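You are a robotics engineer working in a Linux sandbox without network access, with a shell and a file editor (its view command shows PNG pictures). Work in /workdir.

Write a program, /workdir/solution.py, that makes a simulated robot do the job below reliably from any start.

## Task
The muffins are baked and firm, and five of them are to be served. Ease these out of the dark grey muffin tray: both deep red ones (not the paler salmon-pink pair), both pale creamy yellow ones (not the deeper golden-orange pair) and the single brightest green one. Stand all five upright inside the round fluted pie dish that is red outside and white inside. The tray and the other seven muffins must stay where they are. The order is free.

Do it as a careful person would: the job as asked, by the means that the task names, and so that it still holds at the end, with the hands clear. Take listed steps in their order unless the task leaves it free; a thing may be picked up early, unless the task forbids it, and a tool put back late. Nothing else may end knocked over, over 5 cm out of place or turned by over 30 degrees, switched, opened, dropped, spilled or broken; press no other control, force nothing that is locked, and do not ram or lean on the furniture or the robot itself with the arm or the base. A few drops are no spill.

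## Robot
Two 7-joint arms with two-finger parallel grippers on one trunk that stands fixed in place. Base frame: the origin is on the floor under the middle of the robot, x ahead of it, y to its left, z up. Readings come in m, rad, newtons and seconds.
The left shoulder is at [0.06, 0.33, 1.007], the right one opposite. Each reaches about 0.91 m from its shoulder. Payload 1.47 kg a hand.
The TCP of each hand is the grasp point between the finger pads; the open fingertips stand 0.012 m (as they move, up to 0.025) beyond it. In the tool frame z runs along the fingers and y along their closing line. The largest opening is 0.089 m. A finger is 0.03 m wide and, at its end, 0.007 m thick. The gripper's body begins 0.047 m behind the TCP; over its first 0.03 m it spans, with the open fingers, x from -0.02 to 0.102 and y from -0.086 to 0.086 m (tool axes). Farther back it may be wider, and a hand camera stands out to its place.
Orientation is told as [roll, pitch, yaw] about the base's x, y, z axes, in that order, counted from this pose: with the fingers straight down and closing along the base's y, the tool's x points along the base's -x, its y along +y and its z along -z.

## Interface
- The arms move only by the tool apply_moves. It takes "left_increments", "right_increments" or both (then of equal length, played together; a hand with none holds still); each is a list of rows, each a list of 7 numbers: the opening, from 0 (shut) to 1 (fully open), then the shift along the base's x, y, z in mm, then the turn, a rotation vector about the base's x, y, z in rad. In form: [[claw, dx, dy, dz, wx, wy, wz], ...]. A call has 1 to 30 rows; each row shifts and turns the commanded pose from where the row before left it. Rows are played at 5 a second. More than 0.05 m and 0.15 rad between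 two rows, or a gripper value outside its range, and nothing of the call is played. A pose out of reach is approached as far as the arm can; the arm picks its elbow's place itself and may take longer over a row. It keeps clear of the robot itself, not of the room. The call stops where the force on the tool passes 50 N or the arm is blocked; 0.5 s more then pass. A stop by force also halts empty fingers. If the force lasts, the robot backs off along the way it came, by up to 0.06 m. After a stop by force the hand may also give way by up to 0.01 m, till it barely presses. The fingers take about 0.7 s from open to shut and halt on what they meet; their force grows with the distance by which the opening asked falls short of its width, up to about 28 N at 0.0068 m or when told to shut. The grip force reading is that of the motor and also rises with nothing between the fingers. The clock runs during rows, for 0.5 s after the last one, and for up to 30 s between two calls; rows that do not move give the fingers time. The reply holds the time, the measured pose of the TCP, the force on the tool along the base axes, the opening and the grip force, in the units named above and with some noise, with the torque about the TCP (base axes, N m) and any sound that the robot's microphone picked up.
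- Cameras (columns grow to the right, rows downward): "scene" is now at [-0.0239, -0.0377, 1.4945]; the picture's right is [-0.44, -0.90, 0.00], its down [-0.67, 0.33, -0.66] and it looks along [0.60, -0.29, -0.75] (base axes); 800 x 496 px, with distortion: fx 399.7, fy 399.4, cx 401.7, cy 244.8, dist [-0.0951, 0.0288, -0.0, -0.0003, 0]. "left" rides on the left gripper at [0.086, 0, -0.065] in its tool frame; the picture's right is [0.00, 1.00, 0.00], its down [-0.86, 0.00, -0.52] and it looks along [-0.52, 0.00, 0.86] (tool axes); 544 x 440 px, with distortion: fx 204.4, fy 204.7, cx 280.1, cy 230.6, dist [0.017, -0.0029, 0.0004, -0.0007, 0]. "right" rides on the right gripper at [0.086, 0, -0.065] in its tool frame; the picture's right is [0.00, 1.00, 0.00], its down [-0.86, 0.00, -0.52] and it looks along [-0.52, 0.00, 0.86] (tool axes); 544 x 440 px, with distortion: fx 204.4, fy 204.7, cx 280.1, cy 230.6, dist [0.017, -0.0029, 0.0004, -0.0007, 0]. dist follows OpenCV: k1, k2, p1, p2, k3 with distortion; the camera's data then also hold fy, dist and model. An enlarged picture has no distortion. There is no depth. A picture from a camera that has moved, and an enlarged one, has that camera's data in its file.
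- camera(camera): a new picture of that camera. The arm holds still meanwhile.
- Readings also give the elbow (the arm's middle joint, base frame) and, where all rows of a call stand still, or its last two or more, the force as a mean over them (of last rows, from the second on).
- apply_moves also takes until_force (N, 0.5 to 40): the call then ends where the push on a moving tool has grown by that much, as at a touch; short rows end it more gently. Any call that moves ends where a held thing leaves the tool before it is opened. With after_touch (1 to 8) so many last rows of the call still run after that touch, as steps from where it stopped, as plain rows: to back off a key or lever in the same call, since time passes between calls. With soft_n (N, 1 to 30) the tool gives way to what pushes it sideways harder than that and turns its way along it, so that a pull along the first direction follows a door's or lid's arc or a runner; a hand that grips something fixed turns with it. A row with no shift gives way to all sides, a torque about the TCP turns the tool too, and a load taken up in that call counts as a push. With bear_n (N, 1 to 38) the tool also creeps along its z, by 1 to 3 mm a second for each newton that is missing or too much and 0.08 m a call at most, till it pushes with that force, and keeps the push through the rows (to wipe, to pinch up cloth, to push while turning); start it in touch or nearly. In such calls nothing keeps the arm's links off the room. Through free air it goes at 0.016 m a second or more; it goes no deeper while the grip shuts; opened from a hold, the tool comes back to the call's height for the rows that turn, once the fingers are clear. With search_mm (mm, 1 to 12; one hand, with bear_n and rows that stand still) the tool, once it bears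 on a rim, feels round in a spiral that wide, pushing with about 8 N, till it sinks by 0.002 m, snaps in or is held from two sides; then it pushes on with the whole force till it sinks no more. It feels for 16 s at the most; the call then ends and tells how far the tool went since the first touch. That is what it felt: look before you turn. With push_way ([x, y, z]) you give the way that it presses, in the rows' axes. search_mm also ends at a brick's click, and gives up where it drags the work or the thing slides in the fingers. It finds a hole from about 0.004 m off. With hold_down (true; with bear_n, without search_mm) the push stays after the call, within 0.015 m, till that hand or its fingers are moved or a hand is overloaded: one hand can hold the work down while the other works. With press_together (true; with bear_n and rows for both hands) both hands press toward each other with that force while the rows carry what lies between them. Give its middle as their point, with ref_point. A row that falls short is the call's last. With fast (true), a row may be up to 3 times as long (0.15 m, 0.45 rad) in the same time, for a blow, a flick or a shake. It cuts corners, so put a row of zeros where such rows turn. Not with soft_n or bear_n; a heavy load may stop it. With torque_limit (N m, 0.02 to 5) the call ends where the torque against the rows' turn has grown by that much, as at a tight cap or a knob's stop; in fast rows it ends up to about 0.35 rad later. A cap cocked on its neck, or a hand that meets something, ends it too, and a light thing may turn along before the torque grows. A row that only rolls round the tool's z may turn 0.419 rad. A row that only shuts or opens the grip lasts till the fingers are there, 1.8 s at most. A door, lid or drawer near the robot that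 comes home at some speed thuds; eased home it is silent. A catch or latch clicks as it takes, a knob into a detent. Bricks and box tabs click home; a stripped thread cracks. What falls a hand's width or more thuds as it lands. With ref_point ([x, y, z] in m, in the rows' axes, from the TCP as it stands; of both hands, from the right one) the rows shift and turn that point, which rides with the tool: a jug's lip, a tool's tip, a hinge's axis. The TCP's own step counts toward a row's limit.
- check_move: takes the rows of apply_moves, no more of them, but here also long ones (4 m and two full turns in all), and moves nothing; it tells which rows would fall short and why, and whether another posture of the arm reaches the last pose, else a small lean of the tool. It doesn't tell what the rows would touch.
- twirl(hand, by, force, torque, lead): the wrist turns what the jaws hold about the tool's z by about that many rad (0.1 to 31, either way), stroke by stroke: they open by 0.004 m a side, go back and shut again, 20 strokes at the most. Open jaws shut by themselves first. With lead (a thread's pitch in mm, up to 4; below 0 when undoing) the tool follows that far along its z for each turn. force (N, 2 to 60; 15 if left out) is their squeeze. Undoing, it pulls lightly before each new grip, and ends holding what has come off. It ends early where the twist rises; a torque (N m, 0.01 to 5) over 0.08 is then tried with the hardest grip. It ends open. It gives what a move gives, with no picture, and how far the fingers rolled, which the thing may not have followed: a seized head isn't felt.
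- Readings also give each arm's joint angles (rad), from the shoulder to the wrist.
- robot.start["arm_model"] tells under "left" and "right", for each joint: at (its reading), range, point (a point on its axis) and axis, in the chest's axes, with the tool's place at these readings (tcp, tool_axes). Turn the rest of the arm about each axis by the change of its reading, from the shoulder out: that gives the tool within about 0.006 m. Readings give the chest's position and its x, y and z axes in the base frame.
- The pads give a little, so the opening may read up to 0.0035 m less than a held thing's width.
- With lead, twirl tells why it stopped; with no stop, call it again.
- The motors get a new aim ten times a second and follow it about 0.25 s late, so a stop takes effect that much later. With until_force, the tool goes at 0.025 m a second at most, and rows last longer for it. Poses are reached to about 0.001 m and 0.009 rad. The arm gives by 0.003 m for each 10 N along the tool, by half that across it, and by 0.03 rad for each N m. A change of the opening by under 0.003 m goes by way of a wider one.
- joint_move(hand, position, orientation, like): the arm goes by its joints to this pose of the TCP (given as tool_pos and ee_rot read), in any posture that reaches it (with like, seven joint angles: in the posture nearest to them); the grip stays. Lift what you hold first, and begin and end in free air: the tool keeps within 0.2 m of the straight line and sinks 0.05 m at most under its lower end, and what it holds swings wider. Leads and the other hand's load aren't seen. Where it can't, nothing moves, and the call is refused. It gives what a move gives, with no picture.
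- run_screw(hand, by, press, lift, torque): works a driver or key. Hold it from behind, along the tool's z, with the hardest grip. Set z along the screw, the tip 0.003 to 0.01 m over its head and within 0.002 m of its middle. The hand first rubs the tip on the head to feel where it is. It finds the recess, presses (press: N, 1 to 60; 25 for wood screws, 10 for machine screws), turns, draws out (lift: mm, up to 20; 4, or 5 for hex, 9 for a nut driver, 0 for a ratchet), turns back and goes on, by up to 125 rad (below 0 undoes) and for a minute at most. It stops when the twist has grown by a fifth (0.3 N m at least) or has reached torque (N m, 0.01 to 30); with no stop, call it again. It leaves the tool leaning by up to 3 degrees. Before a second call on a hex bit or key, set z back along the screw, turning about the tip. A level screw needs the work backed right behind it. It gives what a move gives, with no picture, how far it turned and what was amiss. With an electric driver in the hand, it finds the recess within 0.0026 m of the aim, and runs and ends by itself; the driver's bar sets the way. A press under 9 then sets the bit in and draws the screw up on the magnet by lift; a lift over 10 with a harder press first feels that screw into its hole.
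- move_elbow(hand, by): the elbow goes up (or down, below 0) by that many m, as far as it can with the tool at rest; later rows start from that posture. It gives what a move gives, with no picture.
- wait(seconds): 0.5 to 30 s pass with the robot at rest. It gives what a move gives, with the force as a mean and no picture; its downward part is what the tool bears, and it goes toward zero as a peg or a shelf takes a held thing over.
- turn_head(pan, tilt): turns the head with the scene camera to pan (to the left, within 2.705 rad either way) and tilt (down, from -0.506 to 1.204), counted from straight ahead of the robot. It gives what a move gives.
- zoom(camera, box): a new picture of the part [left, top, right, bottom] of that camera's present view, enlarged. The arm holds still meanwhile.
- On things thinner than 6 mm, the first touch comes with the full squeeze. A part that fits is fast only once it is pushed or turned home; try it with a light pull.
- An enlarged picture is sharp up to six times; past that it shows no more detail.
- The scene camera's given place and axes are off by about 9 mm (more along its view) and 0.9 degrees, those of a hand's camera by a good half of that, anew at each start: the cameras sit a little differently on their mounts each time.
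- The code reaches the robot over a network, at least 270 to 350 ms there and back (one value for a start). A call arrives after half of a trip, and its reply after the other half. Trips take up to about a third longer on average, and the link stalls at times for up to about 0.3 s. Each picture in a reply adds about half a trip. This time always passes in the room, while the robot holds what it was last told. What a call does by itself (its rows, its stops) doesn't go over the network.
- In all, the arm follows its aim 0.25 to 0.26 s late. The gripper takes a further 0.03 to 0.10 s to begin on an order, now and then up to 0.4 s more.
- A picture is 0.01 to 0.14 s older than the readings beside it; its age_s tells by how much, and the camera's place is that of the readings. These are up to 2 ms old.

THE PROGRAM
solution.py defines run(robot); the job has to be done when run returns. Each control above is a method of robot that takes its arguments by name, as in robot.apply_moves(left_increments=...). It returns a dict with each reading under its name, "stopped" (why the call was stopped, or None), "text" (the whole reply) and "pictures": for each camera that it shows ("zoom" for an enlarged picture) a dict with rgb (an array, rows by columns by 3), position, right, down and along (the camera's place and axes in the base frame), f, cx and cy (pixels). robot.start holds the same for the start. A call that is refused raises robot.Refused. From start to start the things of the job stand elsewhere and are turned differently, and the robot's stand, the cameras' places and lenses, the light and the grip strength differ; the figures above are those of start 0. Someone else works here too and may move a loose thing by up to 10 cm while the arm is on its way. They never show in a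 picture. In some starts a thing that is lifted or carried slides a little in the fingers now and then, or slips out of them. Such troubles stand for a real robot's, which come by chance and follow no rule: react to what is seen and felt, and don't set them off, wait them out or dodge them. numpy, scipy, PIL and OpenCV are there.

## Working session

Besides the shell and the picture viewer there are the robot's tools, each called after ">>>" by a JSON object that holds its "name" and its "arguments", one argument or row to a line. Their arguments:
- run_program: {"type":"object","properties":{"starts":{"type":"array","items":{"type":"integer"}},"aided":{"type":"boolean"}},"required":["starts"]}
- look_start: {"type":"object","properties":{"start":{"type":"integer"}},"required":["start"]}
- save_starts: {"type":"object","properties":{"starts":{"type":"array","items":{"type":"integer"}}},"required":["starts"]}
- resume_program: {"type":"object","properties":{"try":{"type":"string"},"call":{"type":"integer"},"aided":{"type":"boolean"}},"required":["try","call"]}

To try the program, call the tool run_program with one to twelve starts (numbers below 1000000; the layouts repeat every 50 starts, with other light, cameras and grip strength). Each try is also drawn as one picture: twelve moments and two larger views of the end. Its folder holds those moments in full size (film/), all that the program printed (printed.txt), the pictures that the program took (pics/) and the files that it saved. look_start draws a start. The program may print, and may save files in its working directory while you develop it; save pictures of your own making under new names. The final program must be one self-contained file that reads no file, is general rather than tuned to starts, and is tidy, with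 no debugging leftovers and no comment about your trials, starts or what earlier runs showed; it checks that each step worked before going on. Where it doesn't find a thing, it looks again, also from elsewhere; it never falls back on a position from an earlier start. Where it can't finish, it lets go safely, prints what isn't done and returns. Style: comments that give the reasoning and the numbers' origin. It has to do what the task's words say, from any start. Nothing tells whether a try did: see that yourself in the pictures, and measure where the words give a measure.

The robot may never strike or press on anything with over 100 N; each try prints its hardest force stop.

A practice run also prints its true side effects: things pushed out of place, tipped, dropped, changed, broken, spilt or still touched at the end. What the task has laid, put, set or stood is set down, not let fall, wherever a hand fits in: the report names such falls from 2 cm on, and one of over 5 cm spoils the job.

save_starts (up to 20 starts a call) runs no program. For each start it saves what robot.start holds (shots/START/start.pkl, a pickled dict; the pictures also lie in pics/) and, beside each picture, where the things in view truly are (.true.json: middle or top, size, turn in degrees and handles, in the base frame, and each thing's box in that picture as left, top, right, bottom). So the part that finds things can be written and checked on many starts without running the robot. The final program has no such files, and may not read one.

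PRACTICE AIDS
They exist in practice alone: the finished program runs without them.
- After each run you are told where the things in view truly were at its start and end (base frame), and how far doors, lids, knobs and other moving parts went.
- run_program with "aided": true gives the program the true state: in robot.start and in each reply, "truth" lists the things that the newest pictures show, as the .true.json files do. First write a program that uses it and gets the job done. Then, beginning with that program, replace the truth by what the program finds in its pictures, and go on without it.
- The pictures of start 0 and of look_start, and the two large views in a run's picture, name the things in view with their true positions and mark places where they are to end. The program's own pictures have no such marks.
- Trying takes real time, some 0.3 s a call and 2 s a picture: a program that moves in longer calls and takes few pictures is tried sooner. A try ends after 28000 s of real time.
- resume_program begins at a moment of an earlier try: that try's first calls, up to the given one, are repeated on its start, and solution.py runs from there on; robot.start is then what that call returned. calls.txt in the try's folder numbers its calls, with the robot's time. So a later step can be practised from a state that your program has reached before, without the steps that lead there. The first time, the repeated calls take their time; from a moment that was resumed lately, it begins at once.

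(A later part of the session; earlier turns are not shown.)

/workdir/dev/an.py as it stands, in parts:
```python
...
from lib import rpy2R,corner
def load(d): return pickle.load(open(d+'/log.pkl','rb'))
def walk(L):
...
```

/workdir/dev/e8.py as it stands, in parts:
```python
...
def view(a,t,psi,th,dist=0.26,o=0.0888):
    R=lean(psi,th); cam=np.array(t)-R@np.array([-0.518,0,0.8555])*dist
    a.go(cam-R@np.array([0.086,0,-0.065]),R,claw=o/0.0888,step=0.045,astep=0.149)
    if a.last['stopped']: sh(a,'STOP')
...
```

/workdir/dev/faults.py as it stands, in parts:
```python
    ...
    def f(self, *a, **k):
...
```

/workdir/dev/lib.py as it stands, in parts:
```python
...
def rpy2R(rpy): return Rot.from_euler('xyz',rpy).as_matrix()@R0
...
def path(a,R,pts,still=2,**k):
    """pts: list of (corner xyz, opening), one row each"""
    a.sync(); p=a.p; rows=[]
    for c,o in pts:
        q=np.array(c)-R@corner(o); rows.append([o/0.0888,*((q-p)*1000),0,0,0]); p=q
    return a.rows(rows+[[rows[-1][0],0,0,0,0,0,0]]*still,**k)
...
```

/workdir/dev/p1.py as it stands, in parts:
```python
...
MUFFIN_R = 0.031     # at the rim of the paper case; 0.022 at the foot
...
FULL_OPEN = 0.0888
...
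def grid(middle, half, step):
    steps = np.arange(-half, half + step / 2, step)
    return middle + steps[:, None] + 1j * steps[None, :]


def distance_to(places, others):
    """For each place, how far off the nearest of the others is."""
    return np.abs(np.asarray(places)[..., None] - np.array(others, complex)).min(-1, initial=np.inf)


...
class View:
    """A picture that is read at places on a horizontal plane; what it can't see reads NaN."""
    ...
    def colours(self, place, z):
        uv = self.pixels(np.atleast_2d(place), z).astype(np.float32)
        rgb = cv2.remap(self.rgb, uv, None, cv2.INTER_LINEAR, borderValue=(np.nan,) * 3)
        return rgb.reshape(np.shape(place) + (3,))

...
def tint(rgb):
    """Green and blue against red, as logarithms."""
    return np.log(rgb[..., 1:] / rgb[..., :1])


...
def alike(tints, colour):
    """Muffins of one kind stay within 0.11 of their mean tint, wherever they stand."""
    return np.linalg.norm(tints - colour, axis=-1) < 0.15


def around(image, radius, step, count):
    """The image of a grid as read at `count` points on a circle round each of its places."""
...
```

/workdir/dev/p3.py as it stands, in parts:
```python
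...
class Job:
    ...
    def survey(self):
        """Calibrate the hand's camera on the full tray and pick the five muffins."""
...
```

View /workdir/runs/021_start9/film.png

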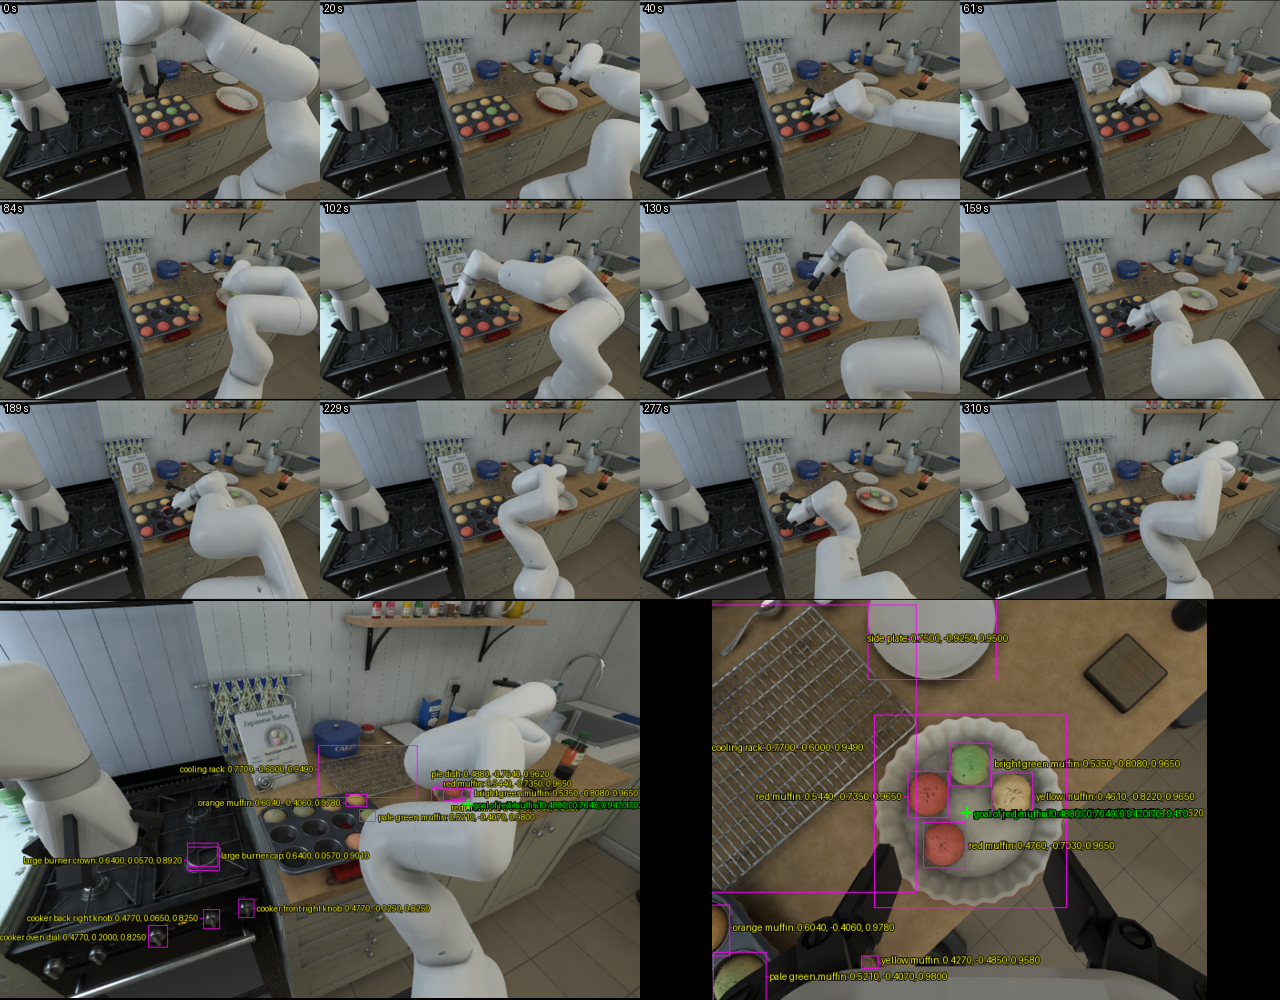

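```bash
cd /workdir; python - <<'E'
import sys; sys.path.insert(0,'dev')
from an import *
for r in ('021_start9','013_start9'):
    L=load('runs/'+r); print(r)
    for i,d in enumerate(L[:45]):
        if 'right_joint angles' in d and d['call']!='camera' and i in (0,1,3,5,7,9,11,13,17,22,23,25,26,27,29,33,38,39,40,41,42):
            print(i,d['clock'],d['right_joint angles'],d['right_elbow'],len(d.get('args',{}).get('right_increments',[])))
m=L[0]['arm_model']['right']
print([ (j['range']) for j in (m['joints'] if 'joints' in m else m)])
E
ls runs/021_start9/film; sed -n 36,44p runs/021_start9/calls.txt | cut -c1-250
```

```text
021_start9
0 0.0 [0.939, -0.211, -0.286, 1.456, -0.063, 1.89, -2.503] [0.0637, -0.3491, 1.2989] 0
1 2.4 [0.696, 0.026, -0.602, 1.428, 0.052, 1.829, -2.868] [0.1183, -0.3186, 1.297] 6
3 5.4 [0.559, 0.115, -0.696, 1.424, 0.38, 1.796, -2.032] [0.1401, -0.3212, 1.291] 8
5 8.3 [0.506, -0.426, -0.529, 1.936, 0.234, 1.265, -1.0] [0.002, -0.3891, 1.2915] 8
7 10.3 [0.518, -0.607, -0.688, 2.407, 0.414, 0.864, -1.311] [-0.0388, -0.4245, 1.2725] 3
9 14.9 [0.485, -0.41, -0.517, 1.916, 0.243, 1.271, -0.977] [0.005, -0.3881, 1.2955] 4
11 19.6 [-0.197, -0.251, -0.572, 2.044, -0.105, 0.702, -0.061] [0.0259, -0.3518, 1.3004] 13
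13 23.4 [0.75, -0.586, -0.848, 2.374, 0.291, 0.7, -1.129] [-0.0113, -0.4524, 1.2707] 12
17 36.2 [0.635, -0.712, -0.668, 2.585, 0.269, 0.611, -1.038] [-0.05, -0.4478, 1.2559] 12
22 42.6 [0.634, -0.733, -0.661, 2.553, 0.232, 0.653, -0.997] [-0.0533, -0.4562, 1.2517] 4
23 46.9 [0.115, 0.311, -0.969, 1.868, 0.733, 0.375, -0.579] [0.1833, -0.3602, 1.2763] 17
25 52.0 [-0.052, 0.401, -0.738, 1.922, 1.033, 0.213, -0.836] [0.2089, -0.3716, 1.2621] 19
26 54.5 [0.108, 0.321, -0.969, 1.85, 0.717, 0.38, -0.55] [0.1872, -0.3599, 1.2773] 8
27 56.5 [0.333, -0.321, -1.011, 1.983, -0.414, 0.737, 0.227] [0.012, -0.3953, 1.2934] 4
29 60.5 [1.204, -0.829, -1.03, 2.417, -0.323, 0.588, -0.539] [0.0308, -0.5322, 1.2238] 13
33 73.6 [0.997, -0.993, -0.99, 2.56, -0.372, 0.663, -0.602] [-0.0297, -0.5476, 1.1902] 12
38 79.9 [0.986, -0.995, -0.941, 2.532, -0.354, 0.696, -0.586] [-0.0299, -0.5445, 1.1947] 4
39 83.9 [0.543, 0.145, -1.246, 2.07, 0.284, 0.248, -0.148] [0.1353, -0.3405, 1.2953] 15
40 85.1 [0.56, 0.138, -1.264, 2.082, 0.269, 0.239, -0.138] [0.1366, -0.3422, 1.2946] 2
41 87.3 [0.689, 0.093, -1.4, 2.033, 0.14, 0.309, -0.045] [0.1192, -0.3484, 1.2995] 7
42 88.9 [1.253, 0.3, -2.18, 1.976, 0.466, 0.761, -0.365] [0.1196, -0.2896, 1.2967] 3
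013_start9
0 0.0 [0.939, -0.211, -0.286, 1.456, -0.063, 1.89, -2.503] [0.0637, -0.3491, 1.2989] 0
1 2.4 [0.698, 0.012, -0.599, 1.44, 0.049, 1.822, -2.859] [0.1153, -0.3206, 1.297] 6
3 5.3 [0.552, 0.124, -0.7, 1.417, 0.391, 1.808, -2.046] [0.1431, -0.3202, 1.291] 8
5 8.2 [0.51, -0.431, -0.529, 1.939, 0.23, 1.264, -0.993] [0.001, -0.3901, 1.2905] 8
7 10.3 [0.524, -0.606, -0.693, 2.405, 0.408, 0.867, -1.314] [-0.0378, -0.4255, 1.2725] 3
9 15.1 [0.489, -0.414, -0.518, 1.916, 0.241, 1.269, -0.976] [0.004, -0.3891, 1.2955] 4
11 17.4 [0.49, -0.414, -0.52, 1.915, 0.243, 1.269, -0.977] [0.004, -0.3891, 1.2955] 0
13 21.7 [-0.182, -0.257, -0.588, 2.04, -0.096, 0.712, -0.08] [0.0225, -0.3528, 1.3018] 13
17 27.9 [0.812, -0.583, -0.927, 2.461, 0.312, 0.592, -1.197] [-0.0022, -0.4539, 1.2694] 4
22 37.7 [0.675, -0.712, -0.721, 2.599, 0.239, 0.585, -1.038] [-0.0444, -0.4594, 1.2552] 5
23 39.4 [0.642, -0.731, -0.668, 2.548, 0.222, 0.649, -0.991] [-0.0484, -0.4546, 1.2518] 4
26 48.4 [-0.051, 0.389, -0.74, 1.932, 1.044, 0.211, -0.857] [0.206, -0.373, 1.264] 17
27 50.9 [0.117, 0.309, -0.967, 1.869, 0.726, 0.365, -0.564] [0.1816, -0.3579, 1.2764] 8
33 62.7 [1.264, -0.867, -1.19, 2.494, -0.346, 0.504, -0.705] [0.042, -0.5475, 1.2119] 12
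38 71.4 [1.052, -1.014, -0.993, 2.473, -0.33, 0.773, -0.691] [-0.0188, -0.5534, 1.1844] 4
39 75.1 [0.538, 0.131, -1.241, 2.086, 0.258, 0.232, -0.131] [0.1312, -0.3445, 1.295] 14
41 80.2 [0.119, 0.236, -0.763, 2.15, 0.618, 0.052, -0.426] [0.171, -0.3552, 1.2841] 17
42 82.7 [0.492, 0.115, -1.196, 2.066, 0.188, 0.255, -0.077] [0.1285, -0.3474, 1.2942] 8
00_0s.png
01_20s.png
02_40s.png
03_61s.png
04_84s.png
05_102s.png
06_130s.png
07_159s.png
08_189s.png
09_229s.png
10_277s.png
11_310s.png
36 76.8 s apply_moves
37 78.3 s apply_moves
38 79.9 s apply_moves
39 83.9 s apply_moves
40 85.1 s apply_moves
41 87.3 s apply_moves
42 88.9 s apply_moves
43 89.2 s camera
44 92.9 s apply_movesTraceback (most recent call last):
  File "<stdin>", line 9, in <module>
TypeError: string indices must be integers, not 'str'
```

```bash
cd /workdir; python - <<'E'
import sys,cv2; sys.path.insert(0,'dev')
from an import *
L=load('runs/021_start9')
for i,d in enumerate(L):
    ys=[t for t in d.get('truth',[]) if t['name']=='yellow muffin' and t['centre'][1]<-0.3 and t['centre'][1]>-0.6]
    if ys and d['call']=='camera': print(i,ys[0]['centre'],end='; ')
ims=[cv2.resize(L[i]['pictures']['right']['rgb'][:,:,::-1],None,fx=1.2,fy=1.2) for i in (35,45,55,152)]
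cv2.imwrite('dev/m.png',np.vstack([np.hstack(ims[:2]),np.hstack(ims[2:])]))
E
```

```text
43 [0.455, -0.418, 1.019]; 45 [0.455, -0.418, 1.019]; 47 [0.455, -0.418, 1.019]; 49 [0.455, -0.418, 1.019]; 51 [0.455, -0.418, 1.019]; 53 [0.455, -0.418, 1.019]; 55 [0.455, -0.418, 1.019]; 57 [0.455, -0.418, 1.019]; 59 [0.455, -0.418, 1.019]; 61 [0.455, -0.418, 1.019]; 63 [0.455, -0.418, 1.019]; 65 [0.455, -0.418, 1.019]; 67 [0.455, -0.418, 1.019]; 69 [0.455, -0.418, 1.019]; 71 [0.455, -0.418, 1.019]; 73 [0.455, -0.418, 1.019]; 75 [0.455, -0.418, 1.019]; 80 [0.455, -0.418, 1.019]; 85 [0.453, -0.431, 1.018]; 87 [0.453, -0.431, 1.018]; 89 [0.453, -0.431, 1.018]; 91 [0.453, -0.431, 1.018]; 93 [0.453, -0.431, 1.018]; 95 [0.453, -0.431, 1.018]; 97 [0.428, -0.376, 1.018]; 99 [0.428, -0.376, 1.018]; 103 [0.428, -0.376, 1.018]; 105 [0.428, -0.376, 1.018]; 107 [0.428, -0.376, 1.018]; 109 [0.428, -0.376, 1.018]; 111 [0.428, -0.376, 1.018]; 116 [0.428, -0.376, 1.018]; 120 [0.428, -0.376, 1.018]; 122 [0.428, -0.376, 1.018]; 127 [0.428, -0.376, 1.018]; 132 [0.453, -0.385, 1.019]; 136 [0.453, -0.385, 1.019]; 138 [0.453, -0.385, 1.019]; 143 [0.453, -0.385, 1.018]; 148 [0.427, -0.485, 0.958]; 152 [0.427, -0.485, 0.958]; 
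```

View /workdir/dev/m.png

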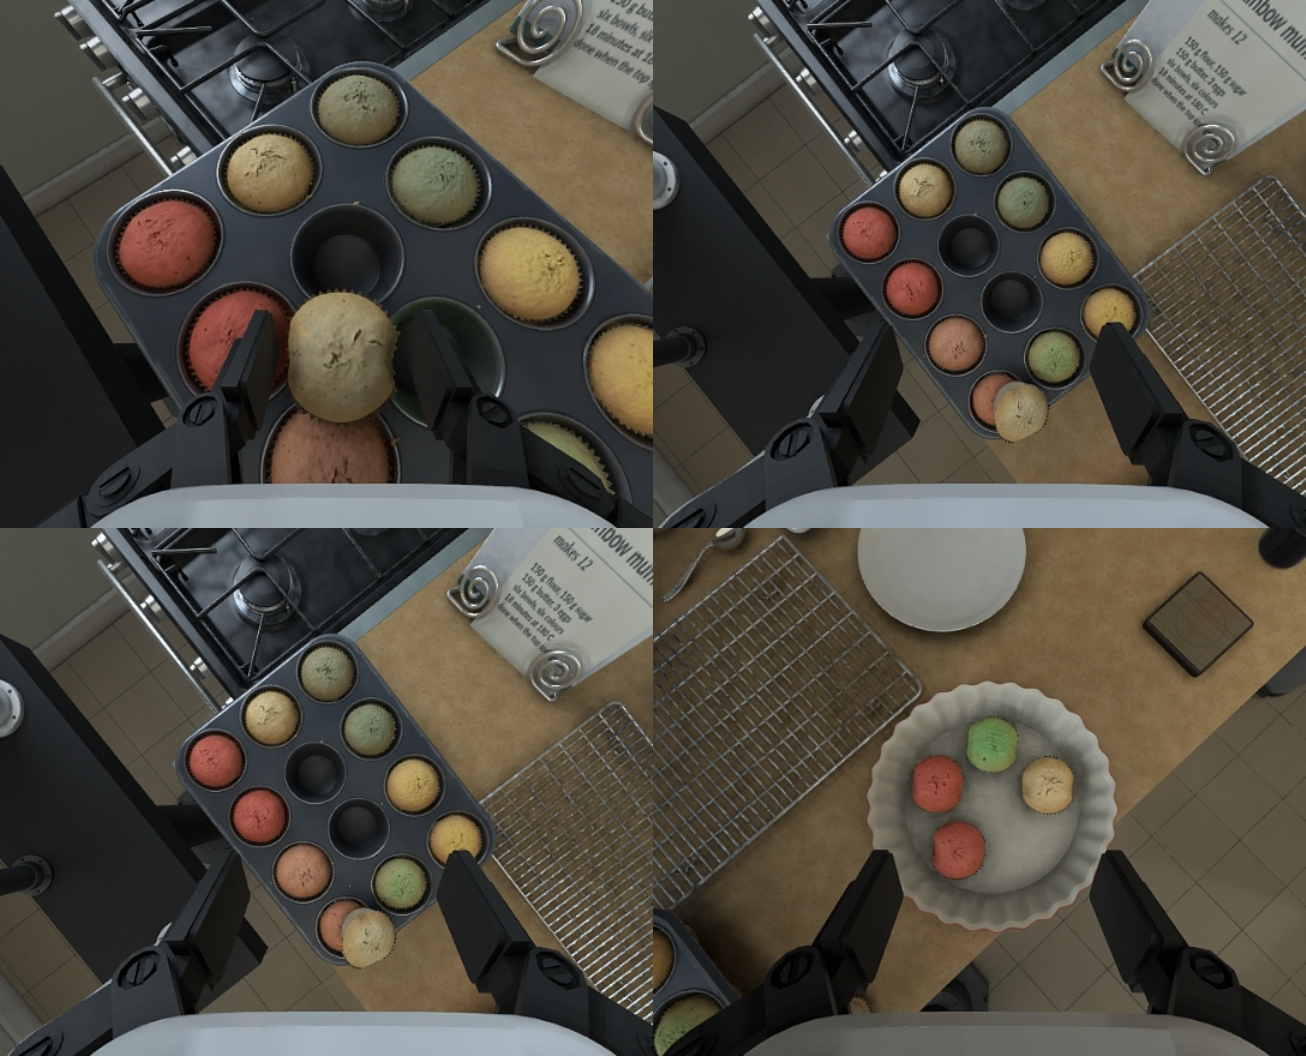

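```bash
cd /workdir; python - <<'E'
import sys; sys.path.insert(0,'dev')
from an import *
L=load('runs/021_start9')
rows=L[39]['args']['right_increments']
print(np.round(rows,3))
open('solution.py','w').write('''
import numpy as np
ROWS=%r
def run(robot):
    def show(r):
        print(r['clock'],r['right_tool_pos'],r['right_gripper_force'],r['right_joint angles'],r.get('stopped'))
    r=robot.apply_moves(right_increments=ROWS); show(r)
    r=robot.camera(camera='scene')
    print([t['centre'] for t in r['truth'] if t['name']=='yellow muffin'])
'''%rows)
print(L[0]['arm_model']['right'])
E
```

```text
[[ 5.2900e-01  2.2820e+00 -1.5900e-01 -2.2000e-02  6.0000e-03  2.0000e-03
   5.0000e-03]
 [ 5.2900e-01  4.0920e+00 -3.1922e+01  0.0000e+00 -0.0000e+00  0.0000e+00
  -1.1600e-01]
 [ 5.2900e-01  4.1480e+00 -3.1868e+01  0.0000e+00 -0.0000e+00  0.0000e+00
  -1.1600e-01]
 [ 5.2900e-01  4.2110e+00 -3.1822e+01  0.0000e+00  0.0000e+00 -0.0000e+00
  -1.1600e-01]
 [ 5.2900e-01  4.2780e+00 -3.1783e+01  0.0000e+00 -0.0000e+00  0.0000e+00
  -1.1600e-01]
 [ 5.2900e-01  4.3490e+00 -3.1752e+01  0.0000e+00  0.0000e+00 -0.0000e+00
  -1.1600e-01]
 [ 5.2900e-01  4.4240e+00 -3.1729e+01  0.0000e+00 -0.0000e+00  0.0000e+00
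  -1.1600e-01]
 [ 5.2900e-01  4.5010e+00 -3.1715e+01  0.0000e+00 -0.0000e+00 -0.0000e+00
  -1.1600e-01]
 [ 5.2900e-01  4.5780e+00 -3.1710e+01  0.0000e+00  0.0000e+00 -0.0000e+00
  -1.1600e-01]
 [ 5.2900e-01  4.6560e+00 -3.1714e+01  0.0000e+00  0.0000e+00  0.0000e+00
  -1.1600e-01]
 [ 5.2900e-01  4.7330e+00 -3.1727e+01  0.0000e+00 -0.0000e+00 -0.0000e+00
  -1.1600e-01]
 [ 5.2900e-01  4.8080e+00 -3.1749e+01  0.0000e+00  0.0000e+00 -0.0000e+00
  -1.1600e-01]
 [ 5.2900e-01  4.8800e+00 -3.1779e+01  0.0000e+00 -0.0000e+00  0.0000e+00
  -1.1600e-01]
 [ 5.2900e-01  4.9470e+00 -3.1817e+01  0.0000e+00  0.0000e+00  0.0000e+00
  -1.1600e-01]
 [ 5.2900e-01  5.0100e+00 -3.1863e+01  0.0000e+00 -0.0000e+00 -0.0000e+00
  -1.1600e-01]]
{'at': [0.93846, -0.21188, -0.28571, 1.45473, -0.06266, 1.88967, -2.50245], 'range': [[-3.05433, 3.05433], [-2.02458, 2.05949], [-3.05433, 3.05433], [-0.05236, 3.15905], [-3.05433, 3.05433], [-1.65806, 3.10669], [-3.05433, 3.05433]], 'point': [[0.06, -0.33, 0.0], [0.06, -0.33, 0.0], [0.0236, -0.3797, 0.2865], [0.0646, -0.3487, 0.297], [0.3091, -0.1731, 0.4779], [0.3091, -0.1731, 0.4779], [0.3701, -0.1277, 0.3809]], 'axis': [[0.0, 0.0, 1.0], [-0.8067, 0.591, 0.0], [-0.1243, -0.1696, 0.9777], [-0.6111, 0.7894, 0.0593], [0.7621, 0.5664, 0.3136], [-0.5965, 0.8026, -0.0002], [0.0002, -0.0001, -1.0]], 'slides': [False, False, False, False, False, False, False], 'tcp': [0.3701, -0.1278, 0.2311], 'tool_axes': [[-1.0, 0.0, -0.0002], [0.0, 1.0, -0.0001], [0.0002, -0.0001, -1.0]]}
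```

>>> {"name": "resume_program", "arguments": {
  "try": "021_start9",
  "call": 38,
  "aided": true
}}

```text
start 9: the program ran to its end; ended at 83 s after 2 calls; force stops 0; side effects: muffin is still touched; picture: runs/022_start9/film.png
truly, at the start (base frame, m): bright green muffin middle [0.519, -0.322, 0.989]; pie dish top [0.488, -0.764, 0.947], turned 2.0 degrees; yellow muffin middle [0.519, -0.238, 0.989]; yellow muffin middle [0.519, -0.155, 0.989]; red muffin middle [0.436, -0.238, 0.989]; red muffin middle [0.436, -0.154, 0.988]; pink muffin middle [0.436, -0.322, 0.989]; muffin tin middle [0.519, -0.28, 0.982], turned -90.0 degrees; olive green muffin middle [0.603, -0.154, 0.989]; olive green muffin middle [0.603, -0.238, 0.989]; oven glove middle [0.519, -0.278, 0.954], turned 0.0 degrees; pink muffin middle [0.435, -0.404, 0.987]; cooker oven dial middle [0.477, 0.2, 0.825], turned to 0.0 degrees (shut 0.0, open 260.0); cooker back right knob middle [0.477, 0.065, 0.825], turned to 0.0 degrees (shut 0.0, open 160.0); orange muffin middle [0.603, -0.322, 0.989]; large burner cap middle [0.64, 0.057, 0.901], turned -90.0 degrees
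truly, at the end (base frame, m): bright green muffin middle [0.536, -0.81, 0.965]; yellow muffin middle [0.546, -0.733, 1.042]; yellow muffin middle [0.519, -0.155, 0.989]; red muffin middle [0.436, -0.237, 0.989]; red muffin middle [0.436, -0.154, 0.988]; pie dish middle [0.488, -0.764, 0.962], turned 2.0 degrees; cooling rack middle [0.77, -0.6, 0.949], turned -90.0 degrees; side plate middle [0.75, -0.925, 0.95], turned -90.0 degrees; pale green muffin middle [0.52, -0.405, 0.988]; orange muffin middle [0.603, -0.405, 0.989]; pink muffin middle [0.436, -0.404, 0.987]; cooker oven dial middle [0.477, 0.2, 0.825], turned to 0.0 degrees (shut 0.0, open 260.0); cooker back right knob middle [0.477, 0.065, 0.825], turned to 0.0 degrees (shut 0.0, open 160.0); wooden coaster middle [0.48, -1.1, 0.944], turned -90.0 degrees; large burner cap middle [0.64, 0.057, 0.901], turned -90.0 degrees; large burner crown middle [0.64, 0.057, 0.892], turned -90.0 degrees
truly, parts that move: cooker oven dial turns from 0 (shut) to 260 (open) degrees: 0 at the start, 0 to 0 on the way, 0 at the end; cooker back right knob turns from 0 (shut) to 160 (open) degrees: 0 at the start, 0 to 0 on the way, 0 at the end; top drawer slides from 0 (shut) to 615 (open) mm: 0 at the start, 0 to 0 on the way, 0 at the end; cooker front right knob turns from 0 (shut) to 160 (open) degrees: 0 at the start, 0 to 0 on the way, 0 at the end; kitchen scale tare button slides from 0 (shut) to 2 (open) mm: -0 at the start, -0 to -0 on the way, -0 at the end
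82.4 [0.541, -0.7307, 1.062] 2.0 [0.522, 0.14, -1.225, 2.07, 0.274, 0.25, -0.14] None
[[0.546, -0.734, 1.043], [0.519, -0.155, 0.989]]
```

```bash
cd /workdir; python - <<'E'
import sys,glob,re,os; sys.path.insert(0,'dev')
from an import *
from collections import Counter
C=Counter(); S=Counter(); keys=Counter()
for r in sorted(glob.glob('runs/*')):
    if not os.path.exists(r+'/log.pkl'): continue
    try: L=load(r)
    except Exception as e: continue
    for d in L:
        if not isinstance(d,dict): continue
        if d.get('stopped'): C[re.sub(r'[-\d.]+','#',d['stopped'])[:150]]+=1
        for line in d.get('text','').split('\n'):
            k=re.sub(r'[-\d.]+','#',line.split(':')[0])[:80]
            keys[k]+=1
            if 'sound' in line or 'heard' in line: S[r[5:]+' '+line[:80]]+=1
for k,v in C.most_common(): print(v,k)
print(keys.most_common()[20:]); print(S)
E
```

```text
214 stopped in row # (right hand): the force on the tool changed by as much as was asked; the commanded pose now lies on the row's line, as far along as t
35 stopped in row # (right hand): the held thing left the tool; the commanded pose is now the measured one
[("right joints allow a turn about the tool's z of", 6615), ('taken', 2138), ('left_mean force', 1424), ('right_mean force', 1424), ('# times; it has an f, cx and cy of its own', 263), ('stopped in row # (right hand)', 249), ('right hand out of reach, approached as far as the arm can', 6), ("left joints allow a turn about the tool's z of", 3)]
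Counter()
```

```bash
cd /workdir; python - <<'E'
import sys,cv2; sys.path.insert(0,'dev')
from an import *
def im(r,i): 
    L=load('runs/'+r)
    while 'right' not in (L[i].get('pictures') or {}) or L[i]['call']!='camera': i+=1
    a=np.ascontiguousarray(L[i]['pictures']['right']['rgb'][:,:,::-1]); cv2.putText(a,f'{r} {i}',(5,15),0,0.5,(255,255,255)); return a
ims=[im('021_start0',61),im('021_start1',91),im('021_start1',95),im('021_start6',29),im('021_start6',98),im('021_start6',167)]
cv2.imwrite('dev/m.png',np.vstack([np.hstack(ims[:3]),np.hstack(ims[3:])]))
E
```

```text
(no output)
```

View /workdir/dev/m.png

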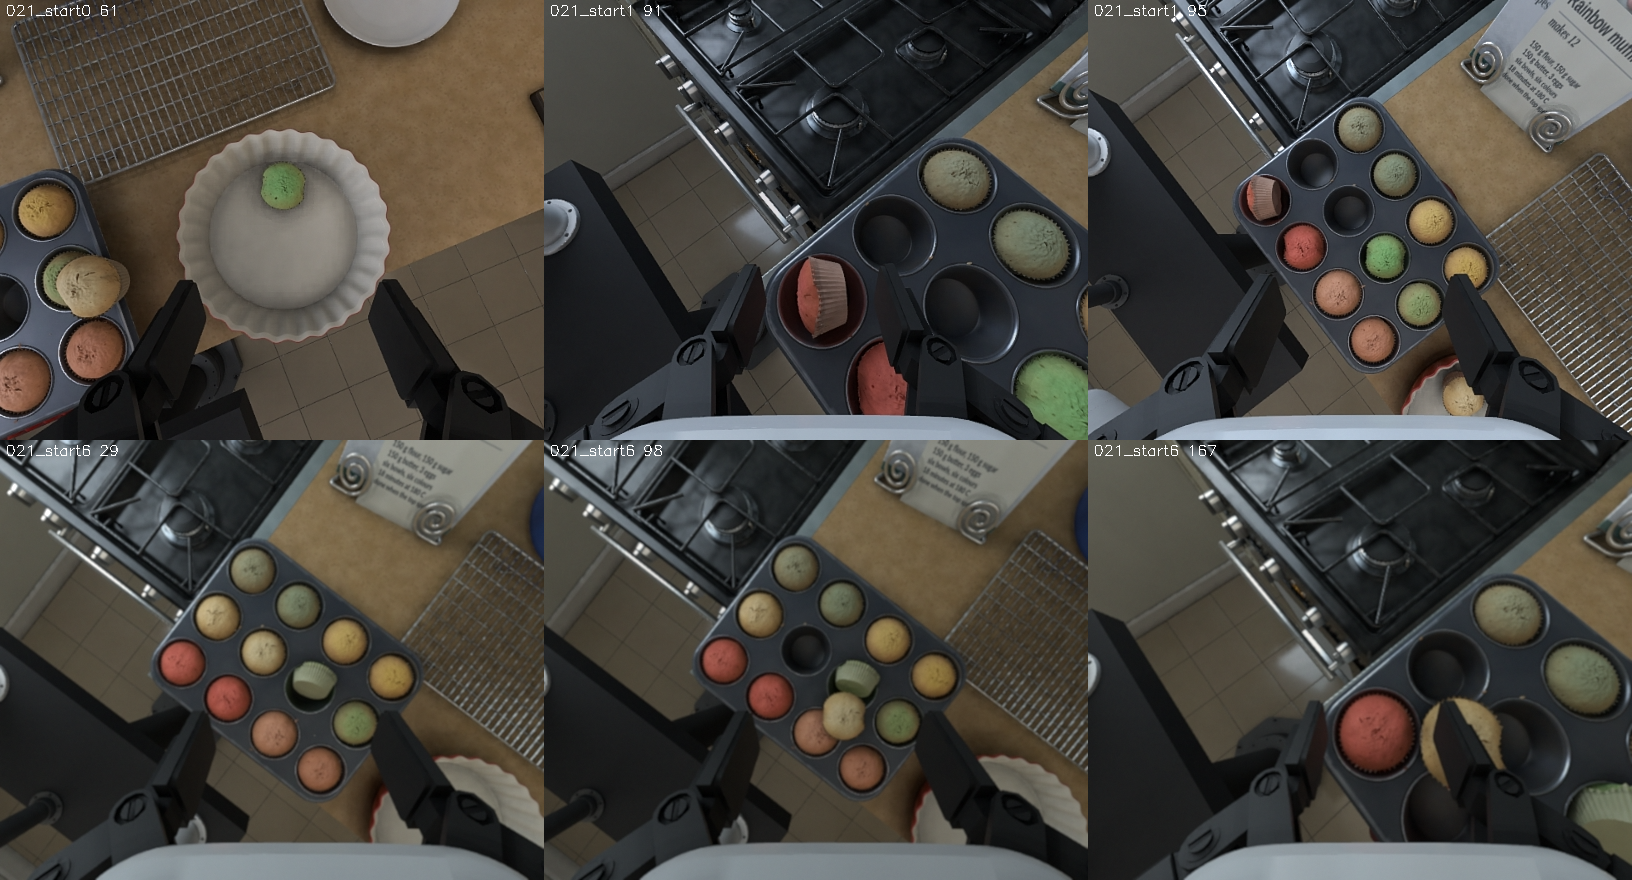

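```bash
cd /workdir; python - <<'E'
import sys,glob,re,os; sys.path.insert(0,'dev')
from an import *
for r in sorted(glob.glob('runs/*')):
    if not os.path.exists(r+'/log.pkl'): continue
    try: L=load(r)
    except Exception as e: continue
    last=None
    for i,d in enumerate(L):
        if not isinstance(d,dict): continue
        if 'left the tool' in (d.get('stopped') or ''):
            rows=d.get('args',{}).get('right_increments',[])
            print(r[5:],i,d.get('who'),d['stopped'][11:18],len(rows),'g before %.1f after %.1f'%(last['right_gripper_force'],d['right_gripper_force']),'o %.0f'%(d['right_opening']*1000))
        if 'right_opening' in d: last=d
E
```

```text
013_start14 79 ['work:625', 'ease_out:540'] row 13  13 g before 3.1 after 0.1 o 44
013_start17 79 ['work:625', 'ease_out:540'] row 6 ( 12 g before 3.1 after 0.1 o 44
013_start17 87 ['work:625', 'ease_out:540'] row 10  12 g before 3.2 after 0.0 o 44
013_start17 103 ['work:625', 'ease_out:540'] row 6 ( 12 g before 2.5 after 0.1 o 43
013_start17 121 ['work:625', 'ease_out:540'] row 6 ( 13 g before 2.6 after 0.0 o 44
013_start17 129 ['work:625', 'ease_out:540'] row 6 ( 13 g before 2.7 after 0.0 o 44
013_start17 137 ['work:625', 'ease_out:540'] row 6 ( 13 g before 2.8 after 0.0 o 44
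013_start17 145 ['work:625', 'ease_out:540'] row 7 ( 13 g before 2.8 after 0.0 o 44
013_start18 79 ['work:625', 'ease_out:540'] row 7 ( 13 g before 2.5 after 0.1 o 44
013_start18 87 ['work:625', 'ease_out:540'] row 7 ( 13 g before 2.6 after 0.0 o 44
013_start18 95 ['work:625', 'ease_out:540'] row 6 ( 13 g before 2.8 after 0.1 o 44
013_start18 103 ['work:625', 'ease_out:540'] row 7 ( 13 g before 2.5 after 0.1 o 44
013_start18 111 ['work:625', 'ease_out:540'] row 6 ( 12 g before 2.0 after 0.0 o 44
013_start18 121 ['work:625', 'ease_out:540'] row 6 ( 13 g before 2.4 after 0.1 o 44
013_start18 145 ['work:625', 'ease_out:540'] row 6 ( 12 g before 2.6 after 0.1 o 44
013_start18 171 ['work:625', 'ease_out:540'] row 6 ( 13 g before 2.2 after 0.1 o 44
013_start2 79 ['work:625', 'ease_out:540'] row 7 ( 12 g before 2.3 after 0.1 o 43
013_start2 87 ['work:625', 'ease_out:540'] row 6 ( 12 g before 2.6 after 0.1 o 44
013_start2 95 ['work:625', 'ease_out:540'] row 6 ( 12 g before 2.6 after 0.1 o 44
013_start2 103 ['work:625', 'ease_out:540'] row 6 ( 12 g before 2.3 after 0.1 o 44
013_start2 129 ['work:625', 'ease_out:540'] row 6 ( 12 g before 2.2 after 0.0 o 44
013_start2 145 ['work:625', 'ease_out:540'] row 6 ( 13 g before 2.6 after 0.0 o 44
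014_start17 20 ['_run_code:88'] row 7 ( 11 g before 3.1 after 0.0 o 43
014_start18 37 ['_run_code:88'] row 7 ( 11 g before 2.6 after 0.1 o 44
014_start21 60 ['_run_code:88'] row 6 ( 11 g before 2.6 after 0.1 o 44
014_start22 8 ['_run_code:88'] row 7 ( 11 g before 3.2 after 0.0 o 44
014_start22 14 ['_run_code:88'] row 5 ( 5 g before 0.7 after 0.7 o 44
014_start22 47 ['_run_code:88'] row 6 ( 11 g before 1.8 after 0.1 o 44
014_start36 95 ['_run_code:88'] row 6 ( 11 g before 2.3 after 0.0 o 44
014_start4 9 ['_run_code:88'] row 5 ( 5 g before 1.5 after 0.1 o 44
014_start4 42 ['_run_code:88'] row 6 ( 11 g before 2.8 after 0.1 o 40
014_start4 87 ['_run_code:88'] row 10  11 g before 2.0 after 0.0 o 43
015_start17 8 ['_run_code:88'] row 7 ( 11 g before 2.3 after 0.0 o 44
015_start17 13 ['_run_code:88'] row 6 ( 11 g before 2.9 after 0.1 o 44
015_start22 10 ['_run_code:88'] row 5 ( 5 g before 1.1 after 0.0 o 44
```

```bash
cd /workdir; python - <<'E'
import sys,glob,re,os; sys.path.insert(0,'dev')
from an import *
for r in sorted(glob.glob('runs/01[1236]*')+glob.glob('runs/02[01]*')):
    if not os.path.exists(r+'/log.pkl'): continue
    L=load(r); W=list(walk(L)); out=[]
    for (i0,d0,l0,c0,m0,_),(i,d,l,c,m,_) in zip(W,W[1:]):
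        if m0 is None or m is None or d['call']!='apply_moves': continue
        if l0['right_opening']<0.051 and l0['right_gripper_force']>0.5 and np.linalg.norm(c-c0)>0.15 and 'right_increments' in d['args'] and d['args']['right_increments'][-1][0]<0.58:
            a=rpy2R(l0['right_ee_rot']).T@(np.array(m0['centre'])-c0); b=rpy2R(l['right_ee_rot']).T@(np.array(m['centre'])-c)
            out.append('%.0f(%.1f)'%(np.linalg.norm(a-b)*1000,l['right_gripper_force']))
    print(r[5:],' '.join(out))
E
```

```text
Traceback (most recent call last):
  File "<stdin>", line 7, in <module>
KeyError: 'call'
```

```bash
cd /workdir; python - <<'E'
import sys,glob,re,os; sys.path.insert(0,'dev')
from an import *
for r in sorted(glob.glob('runs/01[236]*')+glob.glob('runs/02[01]*')):
    if not os.path.exists(r+'/log.pkl'): continue
    L=load(r); W=list(walk(L)); out=[]
    for (i0,d0,l0,c0,m0,_),(i,d,l,c,m,_) in zip(W,W[1:]):
        if m0 is None or m is None or d.get('call')!='apply_moves': continue
        if l0['right_opening']<0.051 and l0['right_gripper_force']>0.5 and np.linalg.norm(c-c0)>0.15 and 'right_increments' in d['args'] and d['args']['right_increments'][-1][0]<0.58:
            a=rpy2R(l0['right_ee_rot']).T@(np.array(m0['centre'])-c0); b=rpy2R(l['right_ee_rot']).T@(np.array(m['centre'])-c)
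            out.append('%.0f(%.1f)'%(np.linalg.norm(a-b)*1000,l['right_gripper_force']))
    print(r[5:],' '.join(out))
E
```

```text
012_start0 1(2.4) 1(1.8) 1(1.1) 1(2.0) 1(2.2)
012_start1 1(1.9) 1(2.4) 1(1.3) 1(1.5) 1(1.6)
012_start10 0(1.7) 1(1.9) 1(2.1) 1(2.6) 1(1.4)
012_start12 1(1.9) 0(1.5) 1(2.0) 1(2.0) 1(2.1)
012_start16 0(1.2) 1(1.5) 0(2.1) 1(0.7) 0(1.1)
012_start27 1(1.6) 1(1.7) 0(0.9) 1(1.8) 1(1.4)
012_start3 1(2.2) 1(1.4) 1(1.9) 1(1.8) 1(1.9)
012_start36 0(2.4) 1(1.4) 1(1.2) 1(1.2) 1(2.0)
012_start4 1(1.8) 1(2.4) 1(1.5) 1(1.6) 1(1.5)
012_start7 1(2.3) 2(2.1) 1(1.4) 1(1.7) 0(1.4)
013_start11 1(2.2) 1(1.6) 0(1.7) 0(1.2) 1(2.3)
013_start13 1(1.9) 1(1.0) 1(1.8) 1(1.7) 1(2.5)
013_start14 0(1.4) 1(1.9) 1(1.2) 1(1.4) 1(1.5)
013_start15 1(2.1) 0(1.5) 1(1.7) 1(1.2) 0(2.0)
013_start17 1(2.1) 0(1.5) 1(1.6) 1(2.8) 0(1.4)
013_start18 1(1.4) 1(1.1) 0(2.3) 1(1.8) 1(2.1)
013_start19 1(1.7) 1(2.1) 1(2.8) 1(2.8) 0(2.9)
013_start2 0(1.4) 1(1.6) 1(1.8) 1(2.3)
013_start5 1(1.8) 0(1.8) 1(1.1) 1(1.2) 1(1.8)
013_start6 1(1.2) 1(1.3) 1(2.9) 1(1.7) 1(1.8)
013_start8 1(1.7) 1(1.8) 1(2.3) 0(1.9) 1(2.4)
013_start9 1(2.0) 1(2.0) 1(2.0) 1(2.1) 1(2.1)
016_start20 
016_start24 1(2.1) 3(2.3) 0(1.5) 1(1.5)
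016_start25 1(1.4) 1(2.3) 1(1.5) 1(1.3) 0(1.9)
016_start26 1(2.8) 1(1.7) 1(1.8) 1(1.8)
016_start29 1(1.0) 1(1.7) 1(1.0) 1(1.2)
016_start38 1(1.9) 0(1.4) 0(1.3) 1(1.7) 1(1.5)
020_start1034 1(1.0) 0(1.6) 0(1.2) 1(2.2) 0(1.5)
020_start1139 1(1.2) 1(1.4) 1(1.7) 1(1.0) 1(1.7)
020_start1210 1(1.4) 1(2.3) 1(1.9) 1(2.3) 1(1.5)
020_start13 1(1.0) 0(2.0) 1(2.1) 1(1.6) 1(2.3)
020_start15 1(1.6) 1(2.0) 0(1.5) 1(1.6) 1(1.8)
020_start27 0(1.4) 1(1.6) 0(2.1) 1(2.0) 1(1.4)
020_start7 1(2.4) 0(1.8) 0(1.8) 1(1.3) 1(1.7)
020_start732 1(1.6) 1(2.1) 1(2.2) 0(2.2) 1(1.9)
021_start0 1(1.4) 1(1.8) 1(2.2) 1(2.1)
021_start1 1(1.8) 1(1.6) 1(1.7) 0(1.7)
021_start3 1(1.7) 1(2.0) 1(1.6) 2(1.8) 0(1.8) 0(1.3) 1(2.1)
021_start4 1(1.5) 1(1.2) 1(1.7) 1(1.3) 1(1.4)
021_start5 0(1.4) 0(2.0) 1(2.3) 1(1.9) 0(2.3)
021_start6 250(0.0) 249(0.0) 250(0.0) 6(1.2) 1(1.7)
021_start7 1(1.7) 0(1.3) 0(2.1) 1(2.0)
021_start9 0(1.5) 109(0.0) 1(1.8) 2(1.5) 1(1.4) 1(1.8) 1(1.9)
```

```bash
cd /workdir; cat > dev/t21.py <<'E'
# collect pairs of search views with truth
import sys,glob,pickle; sys.path.insert(0,'dev')
from an import load
exec(''.join(open(f'dev/p{i}.py').read() for i in (1,2,3)))
out=[]
for r in sys.argv[2:]:
    L=load(r)
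    class R:
        Refused=KeyError; start=L[0]; i=0
        def __getattr__(s,n):
            def f(**k):
                R.i+=1
                while L[R.i]['call']!=n: R.i+=1
                return L[R.i]
            return f
    job=Job(R()); job.survey()
    prev=None
    for i,d in enumerate(L):
        if d['call']!='camera': continue
        if any('find_stray' in w for w in d['who']) and 'look_over' not in ''.join(d['who']):
            cur=(d['pictures']['right'],d['truth'])
            if prev: 
                T={(t['name'],tuple(np.round(t['centre'],2))):t for t in prev[1]+cur[1] if t['name'].endswith('muffin')}
                out.append(dict(run=r,i=i,pics=[prev[0],cur[0]],truth=list(T.values()),mount=job.arm.mount,cups=job.cups,tints=job.tints,colours=job.colours,rim_z=job.rim_z))
            prev=cur
        else: prev=None
    print(r,len(out),{k:np.round(v,2) for k,v in job.colours.items()})
pickle.dump(out,open(sys.argv[1],'wb'))
E
python dev/t21.py dev/pairs.pkl runs/021_start{0,7,1,6,9}; cat dev/t18.py | head -40
```

```text
runs/021_start0 4 {'red': array([-0.65, -0.75]), 'yellow': array([-0.12, -0.35]), 'green': array([ 0.28, -0.15])}
runs/021_start7 8 {'red': array([-0.57, -0.67]), 'yellow': array([-0.06, -0.29]), 'green': array([ 0.31, -0.1 ])}
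runs/021_start1 17 {'red': array([-0.62, -0.71]), 'yellow': array([-0.09, -0.32]), 'green': array([ 0.3 , -0.12])}
runs/021_start6 39 {'red': array([-0.63, -0.77]), 'yellow': array([-0.1 , -0.38]), 'green': array([ 0.3 , -0.18])}
runs/021_start9 43 {'red': array([-0.61, -0.75]), 'yellow': array([-0.09, -0.37]), 'green': array([ 0.3 , -0.17])}
import sys,glob,time,collections; sys.path.insert(0,'/workdir/dev')
from an import *
exec(open('/workdir/dev/p1.py').read())
for dr in sorted(glob.glob('runs/016_*')):
    L=load(dr)
    if 'state' not in L[0]: continue
    st=L[0]['state']; cols={k:st['tints'][c].mean(0) for k,c in st['wanted'].items()}; zz=st['top']-0.0015
    T=[d for d in L if d.get('tag')=='search']
    known=[complex(*t['centre'][:2]) for d in T for t in d['truth'] if t['name'].endswith('muffin')]
    vs=[View(d['pictures']['right'],st['mount'],FULL_OPEN) for d in T]; o=[]
    for a,b in zip(vs,vs[1:]):
        for k,col in cols.items():
            r=stray_muffin([a,b],complex(*(a.origin+b.origin)[:2]/2),zz,col,known); o.append('%s %.2f %s'%(k[0],SCORE,r and np.round(r[0],2)))
    print(dr[-2:],o)
```

```bash
cd /workdir; cat > dev/t22.py <<'E'
import sys,glob,pickle,os; sys.path.insert(0,'dev')
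from an import load
from multiprocessing import Pool
exec(''.join(open(f'dev/p{i}.py').read() for i in (1,2,3)))
if not os.path.exists('dev/pairs2.pkl'):
    P=pickle.load(open('dev/pairs.pkl','rb'))
    for dr in sorted(glob.glob('runs/016_*')):
        L=load(dr)
        if 'state' not in L[0]: continue
        st=L[0]['state']; cols={k:st['tints'][c].mean(0) for k,c in st['wanted'].items()}
        T=[(i,d) for i,d in enumerate(L) if isinstance(d.get('tag'),tuple)]
        for (i,a),(_,b) in list(zip(T[0::3],T[1::3]))+list(zip(T[1::3],T[2::3])):
            tr={(t['name'],tuple(np.round(t['centre'],2))):t for t in a['truth']+b['truth'] if t['name'].endswith('muffin')}
            P.append(dict(run=dr,i=i,pics=[a['pictures']['right'],b['pictures']['right']],truth=list(tr.values()),mount=st['mount'],cups=st['cups'],tints=st['tints'],colours=cols,rim_z=st['top']-0.0015))
    pickle.dump(P,open('dev/pairs2.pkl','wb'))
P=pickle.load(open('dev/pairs2.pkl','rb'))
NAME={'red':'red muffin','yellow':'yellow muffin','green':'bright green muffin'}
def round2(view, places, z, colour):
    step = abs(places[0, 1] - places[0, 0])
    rgb = view.colours(places, z)
    logs = np.log(rgb)
    inner = around(logs, MUFFIN_R - 0.006, step, 24)
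    edge = np.minimum(np.linalg.norm(inner - around(logs, MUFFIN_R + 0.003, step, 24), axis=-1) / 0.3, 1)
    dome = cv2.GaussianBlur(rgb, (9, 9), 3)
    same = np.linalg.norm(inner[...,1:]-inner[...,:1] - colour,axis=-1) < 0.2
    fits = alike(tint(dome), colour) & (dome.max(-1) > 0.8 * np.nanmedian(view.rgb))
    return fits * np.nansum(edge*same, 0) / np.maximum(np.isfinite(edge).sum(0), 20)
F={'old':roundness,'new':round2}[sys.argv[1]]
def one(p):
    vs=[View(x,p['mount'],FULL_OPEN) for x in p['pics']]
    mid=complex(*(vs[0].origin+vs[1].origin)[:2]/2); z=p['rim_z']
    places=grid(mid,0.19,0.0025); levels=z+np.arange(-0.035,0.04,0.005); out=[]
    def seated(t): 
        c=t['centre']; return (abs(c[2]-0.988)<0.003 and distance_to(complex(*c[:2]),p['cups'])<0.008) or abs(c[2]-0.965)<0.0015
    known=[(complex(*t['centre'][:2]),t['centre'][2]+0.007) for t in p['truth'] if seated(t)]
    for kind,col in p['colours'].items():
        S=gaussian_filter(np.array([np.minimum(*(F(v,places,l,col) for v in vs)) for l in levels]),1.0,mode='nearest')
        for q,qz in known: S[(levels<qz+0.018)[:,None,None]&(np.abs(places-q)<0.045)]=0
        for t in p['truth']:
            if t['name']==NAME[kind] and not seated(t):
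                q=complex(*t['centre'][:2]); near=np.abs(places-q)<0.03
                if abs(q-mid)<0.13:
                    s=np.where(near,S,0); k,i,j=np.unravel_index(s.argmax(),s.shape)
                    c=np.array(t.get('corners',[[0,0,0]]*4))
                    out.append(('T',s.max(),p['run'][5:],p['i'],kind,t['centre'],'dz%.0f dx%.0f tilt%.0f'%((levels[k]-t['centre'][2]-0.007)*1000,abs(places[i,j]-q)*1000,np.ptp(c[:,2])*1000)))
                S[:,near]=0
        k,i,j=np.unravel_index(S.argmax(),S.shape)
        out.append(('F',S.max(),p['run'][5:],p['i'],kind,np.round(places[i,j],3),round(levels[k],3)))
    return out
if __name__=='__main__':
    R=sum(Pool(2).map(one,P),[]); pickle.dump(R,open('dev/R_%s.pkl'%sys.argv[1],'wb'))
    from collections import defaultdict
    G=defaultdict(list)
    for r in R:
        if r[0]=='T': G[r[2],r[4],tuple(np.round(r[5],2))].append(r)
    for k,v in G.items():
        b=max(v,key=lambda r:r[1]); print(k[0],k[1],b[5],' '.join('%.2f'%r[1] for r in v[:8]),b[6])
    for r in sorted([r for r in R if r[0]=='F'],key=lambda r:-r[1])[:10]: print('%.2f'%r[1],*r[2:])
E
time python dev/t22.py old > /tmp/old.txt; cat /tmp/old.txt
```

```text
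021_start0 green [0.477, -0.334, 1.015] 0.97 dz3 dx3 tilt7
021_start7 green [0.49, -0.632, 0.959] 0.94 dz-5 dx3 tilt7
021_start6 green [0.583, -0.318, 0.998] 0.00 0.00 0.00 0.00 0.00 0.00 0.00 0.00 dz-45 dx226 tilt16
021_start6 yellow [0.531, -0.333, 1.015] 0.83 0.76 0.85 dz-12 dx4 tilt1
021_start9 red [0.478, -0.282, 1.015] 0.98 dz3 dx2 tilt1
016_start24 yellow [0.546, -0.52, 0.974] 0.86 0.81 0.78 0.88 0.85 0.88 0.89 dz-6 dx2 tilt17
016_start24 red [0.528, -0.263, 0.996] 0.00 0.00 dz-43 dx315 tilt18
016_start25 yellow [0.542, -0.52, 0.958] 0.87 0.90 0.90 0.88 dz-4 dx1 tilt3
016_start25 green [0.517, -0.609, 0.958] 0.00 0.00 0.00 dz-4 dx269 tilt5
016_start25 red [0.561, -0.402, 1.008] 0.92 0.96 0.96 dz1 dx2 tilt8
016_start25 yellow [0.557, -0.817, 0.974] 0.77 0.74 0.71 0.68 dz20 dx12 tilt9
016_start26 yellow [0.533, -0.545, 0.963] 0.17 0.69 0.85 0.71 0.78 dz25 dx18 tilt20
016_start26 green [0.609, -0.514, 0.958] 0.00 0.00 0.00 dz-5 dx266 tilt2
016_start26 red [0.513, -0.777, 0.975] 0.87 0.82 0.00 0.00 dz-2 dx5 tilt17
016_start26 red [0.582, -0.284, 1.0] 0.00 0.00 dz-47 dx310 tilt16
016_start29 green [0.493, -0.618, 0.972] 0.00 0.00 0.00 0.00 0.00 0.00 dz-18 dx270 tilt3
016_start29 yellow [0.503, -0.427, 0.967] 0.84 0.75 0.84 0.85 0.82 dz-8 dx13 tilt5
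016_start29 red [0.511, -0.272, 0.996] 0.97 0.97 dz3 dx1 tilt20
016_start38 red [0.491, -0.386, 0.97] 0.00 0.00 0.00 0.00 0.00 0.00 0.00 0.00 dz-15 dx231 tilt14
016_start38 yellow [0.542, -0.317, 0.967] 0.85 0.84 0.88 0.84 0.07 dz-7 dx4 tilt9
016_start38 red [0.522, -0.13, 0.996] 0.93 0.91 dz9 dx4 tilt9
0.99 021_start9 59 yellow (0.522-0.16j) 1.015
0.99 021_start9 109 yellow (0.52-0.158j) 1.015
0.99 021_start1 62 yellow (0.516-0.158j) 1.015
0.99 021_start0 77 yellow (0.522-0.21j) 1.015
0.99 021_start6 112 yellow (0.57-0.158j) 1.015
0.99 021_start9 69 yellow (0.524-0.16j) 1.015
0.99 021_start9 49 yellow (0.519-0.16j) 1.015
0.99 021_start0 67 yellow (0.518-0.208j) 1.015
0.99 021_start1 62 red (0.438-0.238j) 1.015
0.99 021_start6 33 yellow (0.569-0.159j) 1.015
real	5m9.489s
user	9m41.240s
sys	0m6.863s
```

```bash
cd /workdir; time python dev/t22.py new
```

```text
Still running in the background as job /tmp/bash_jobs.1000/05c2b8db4494 (pid 6665).
```

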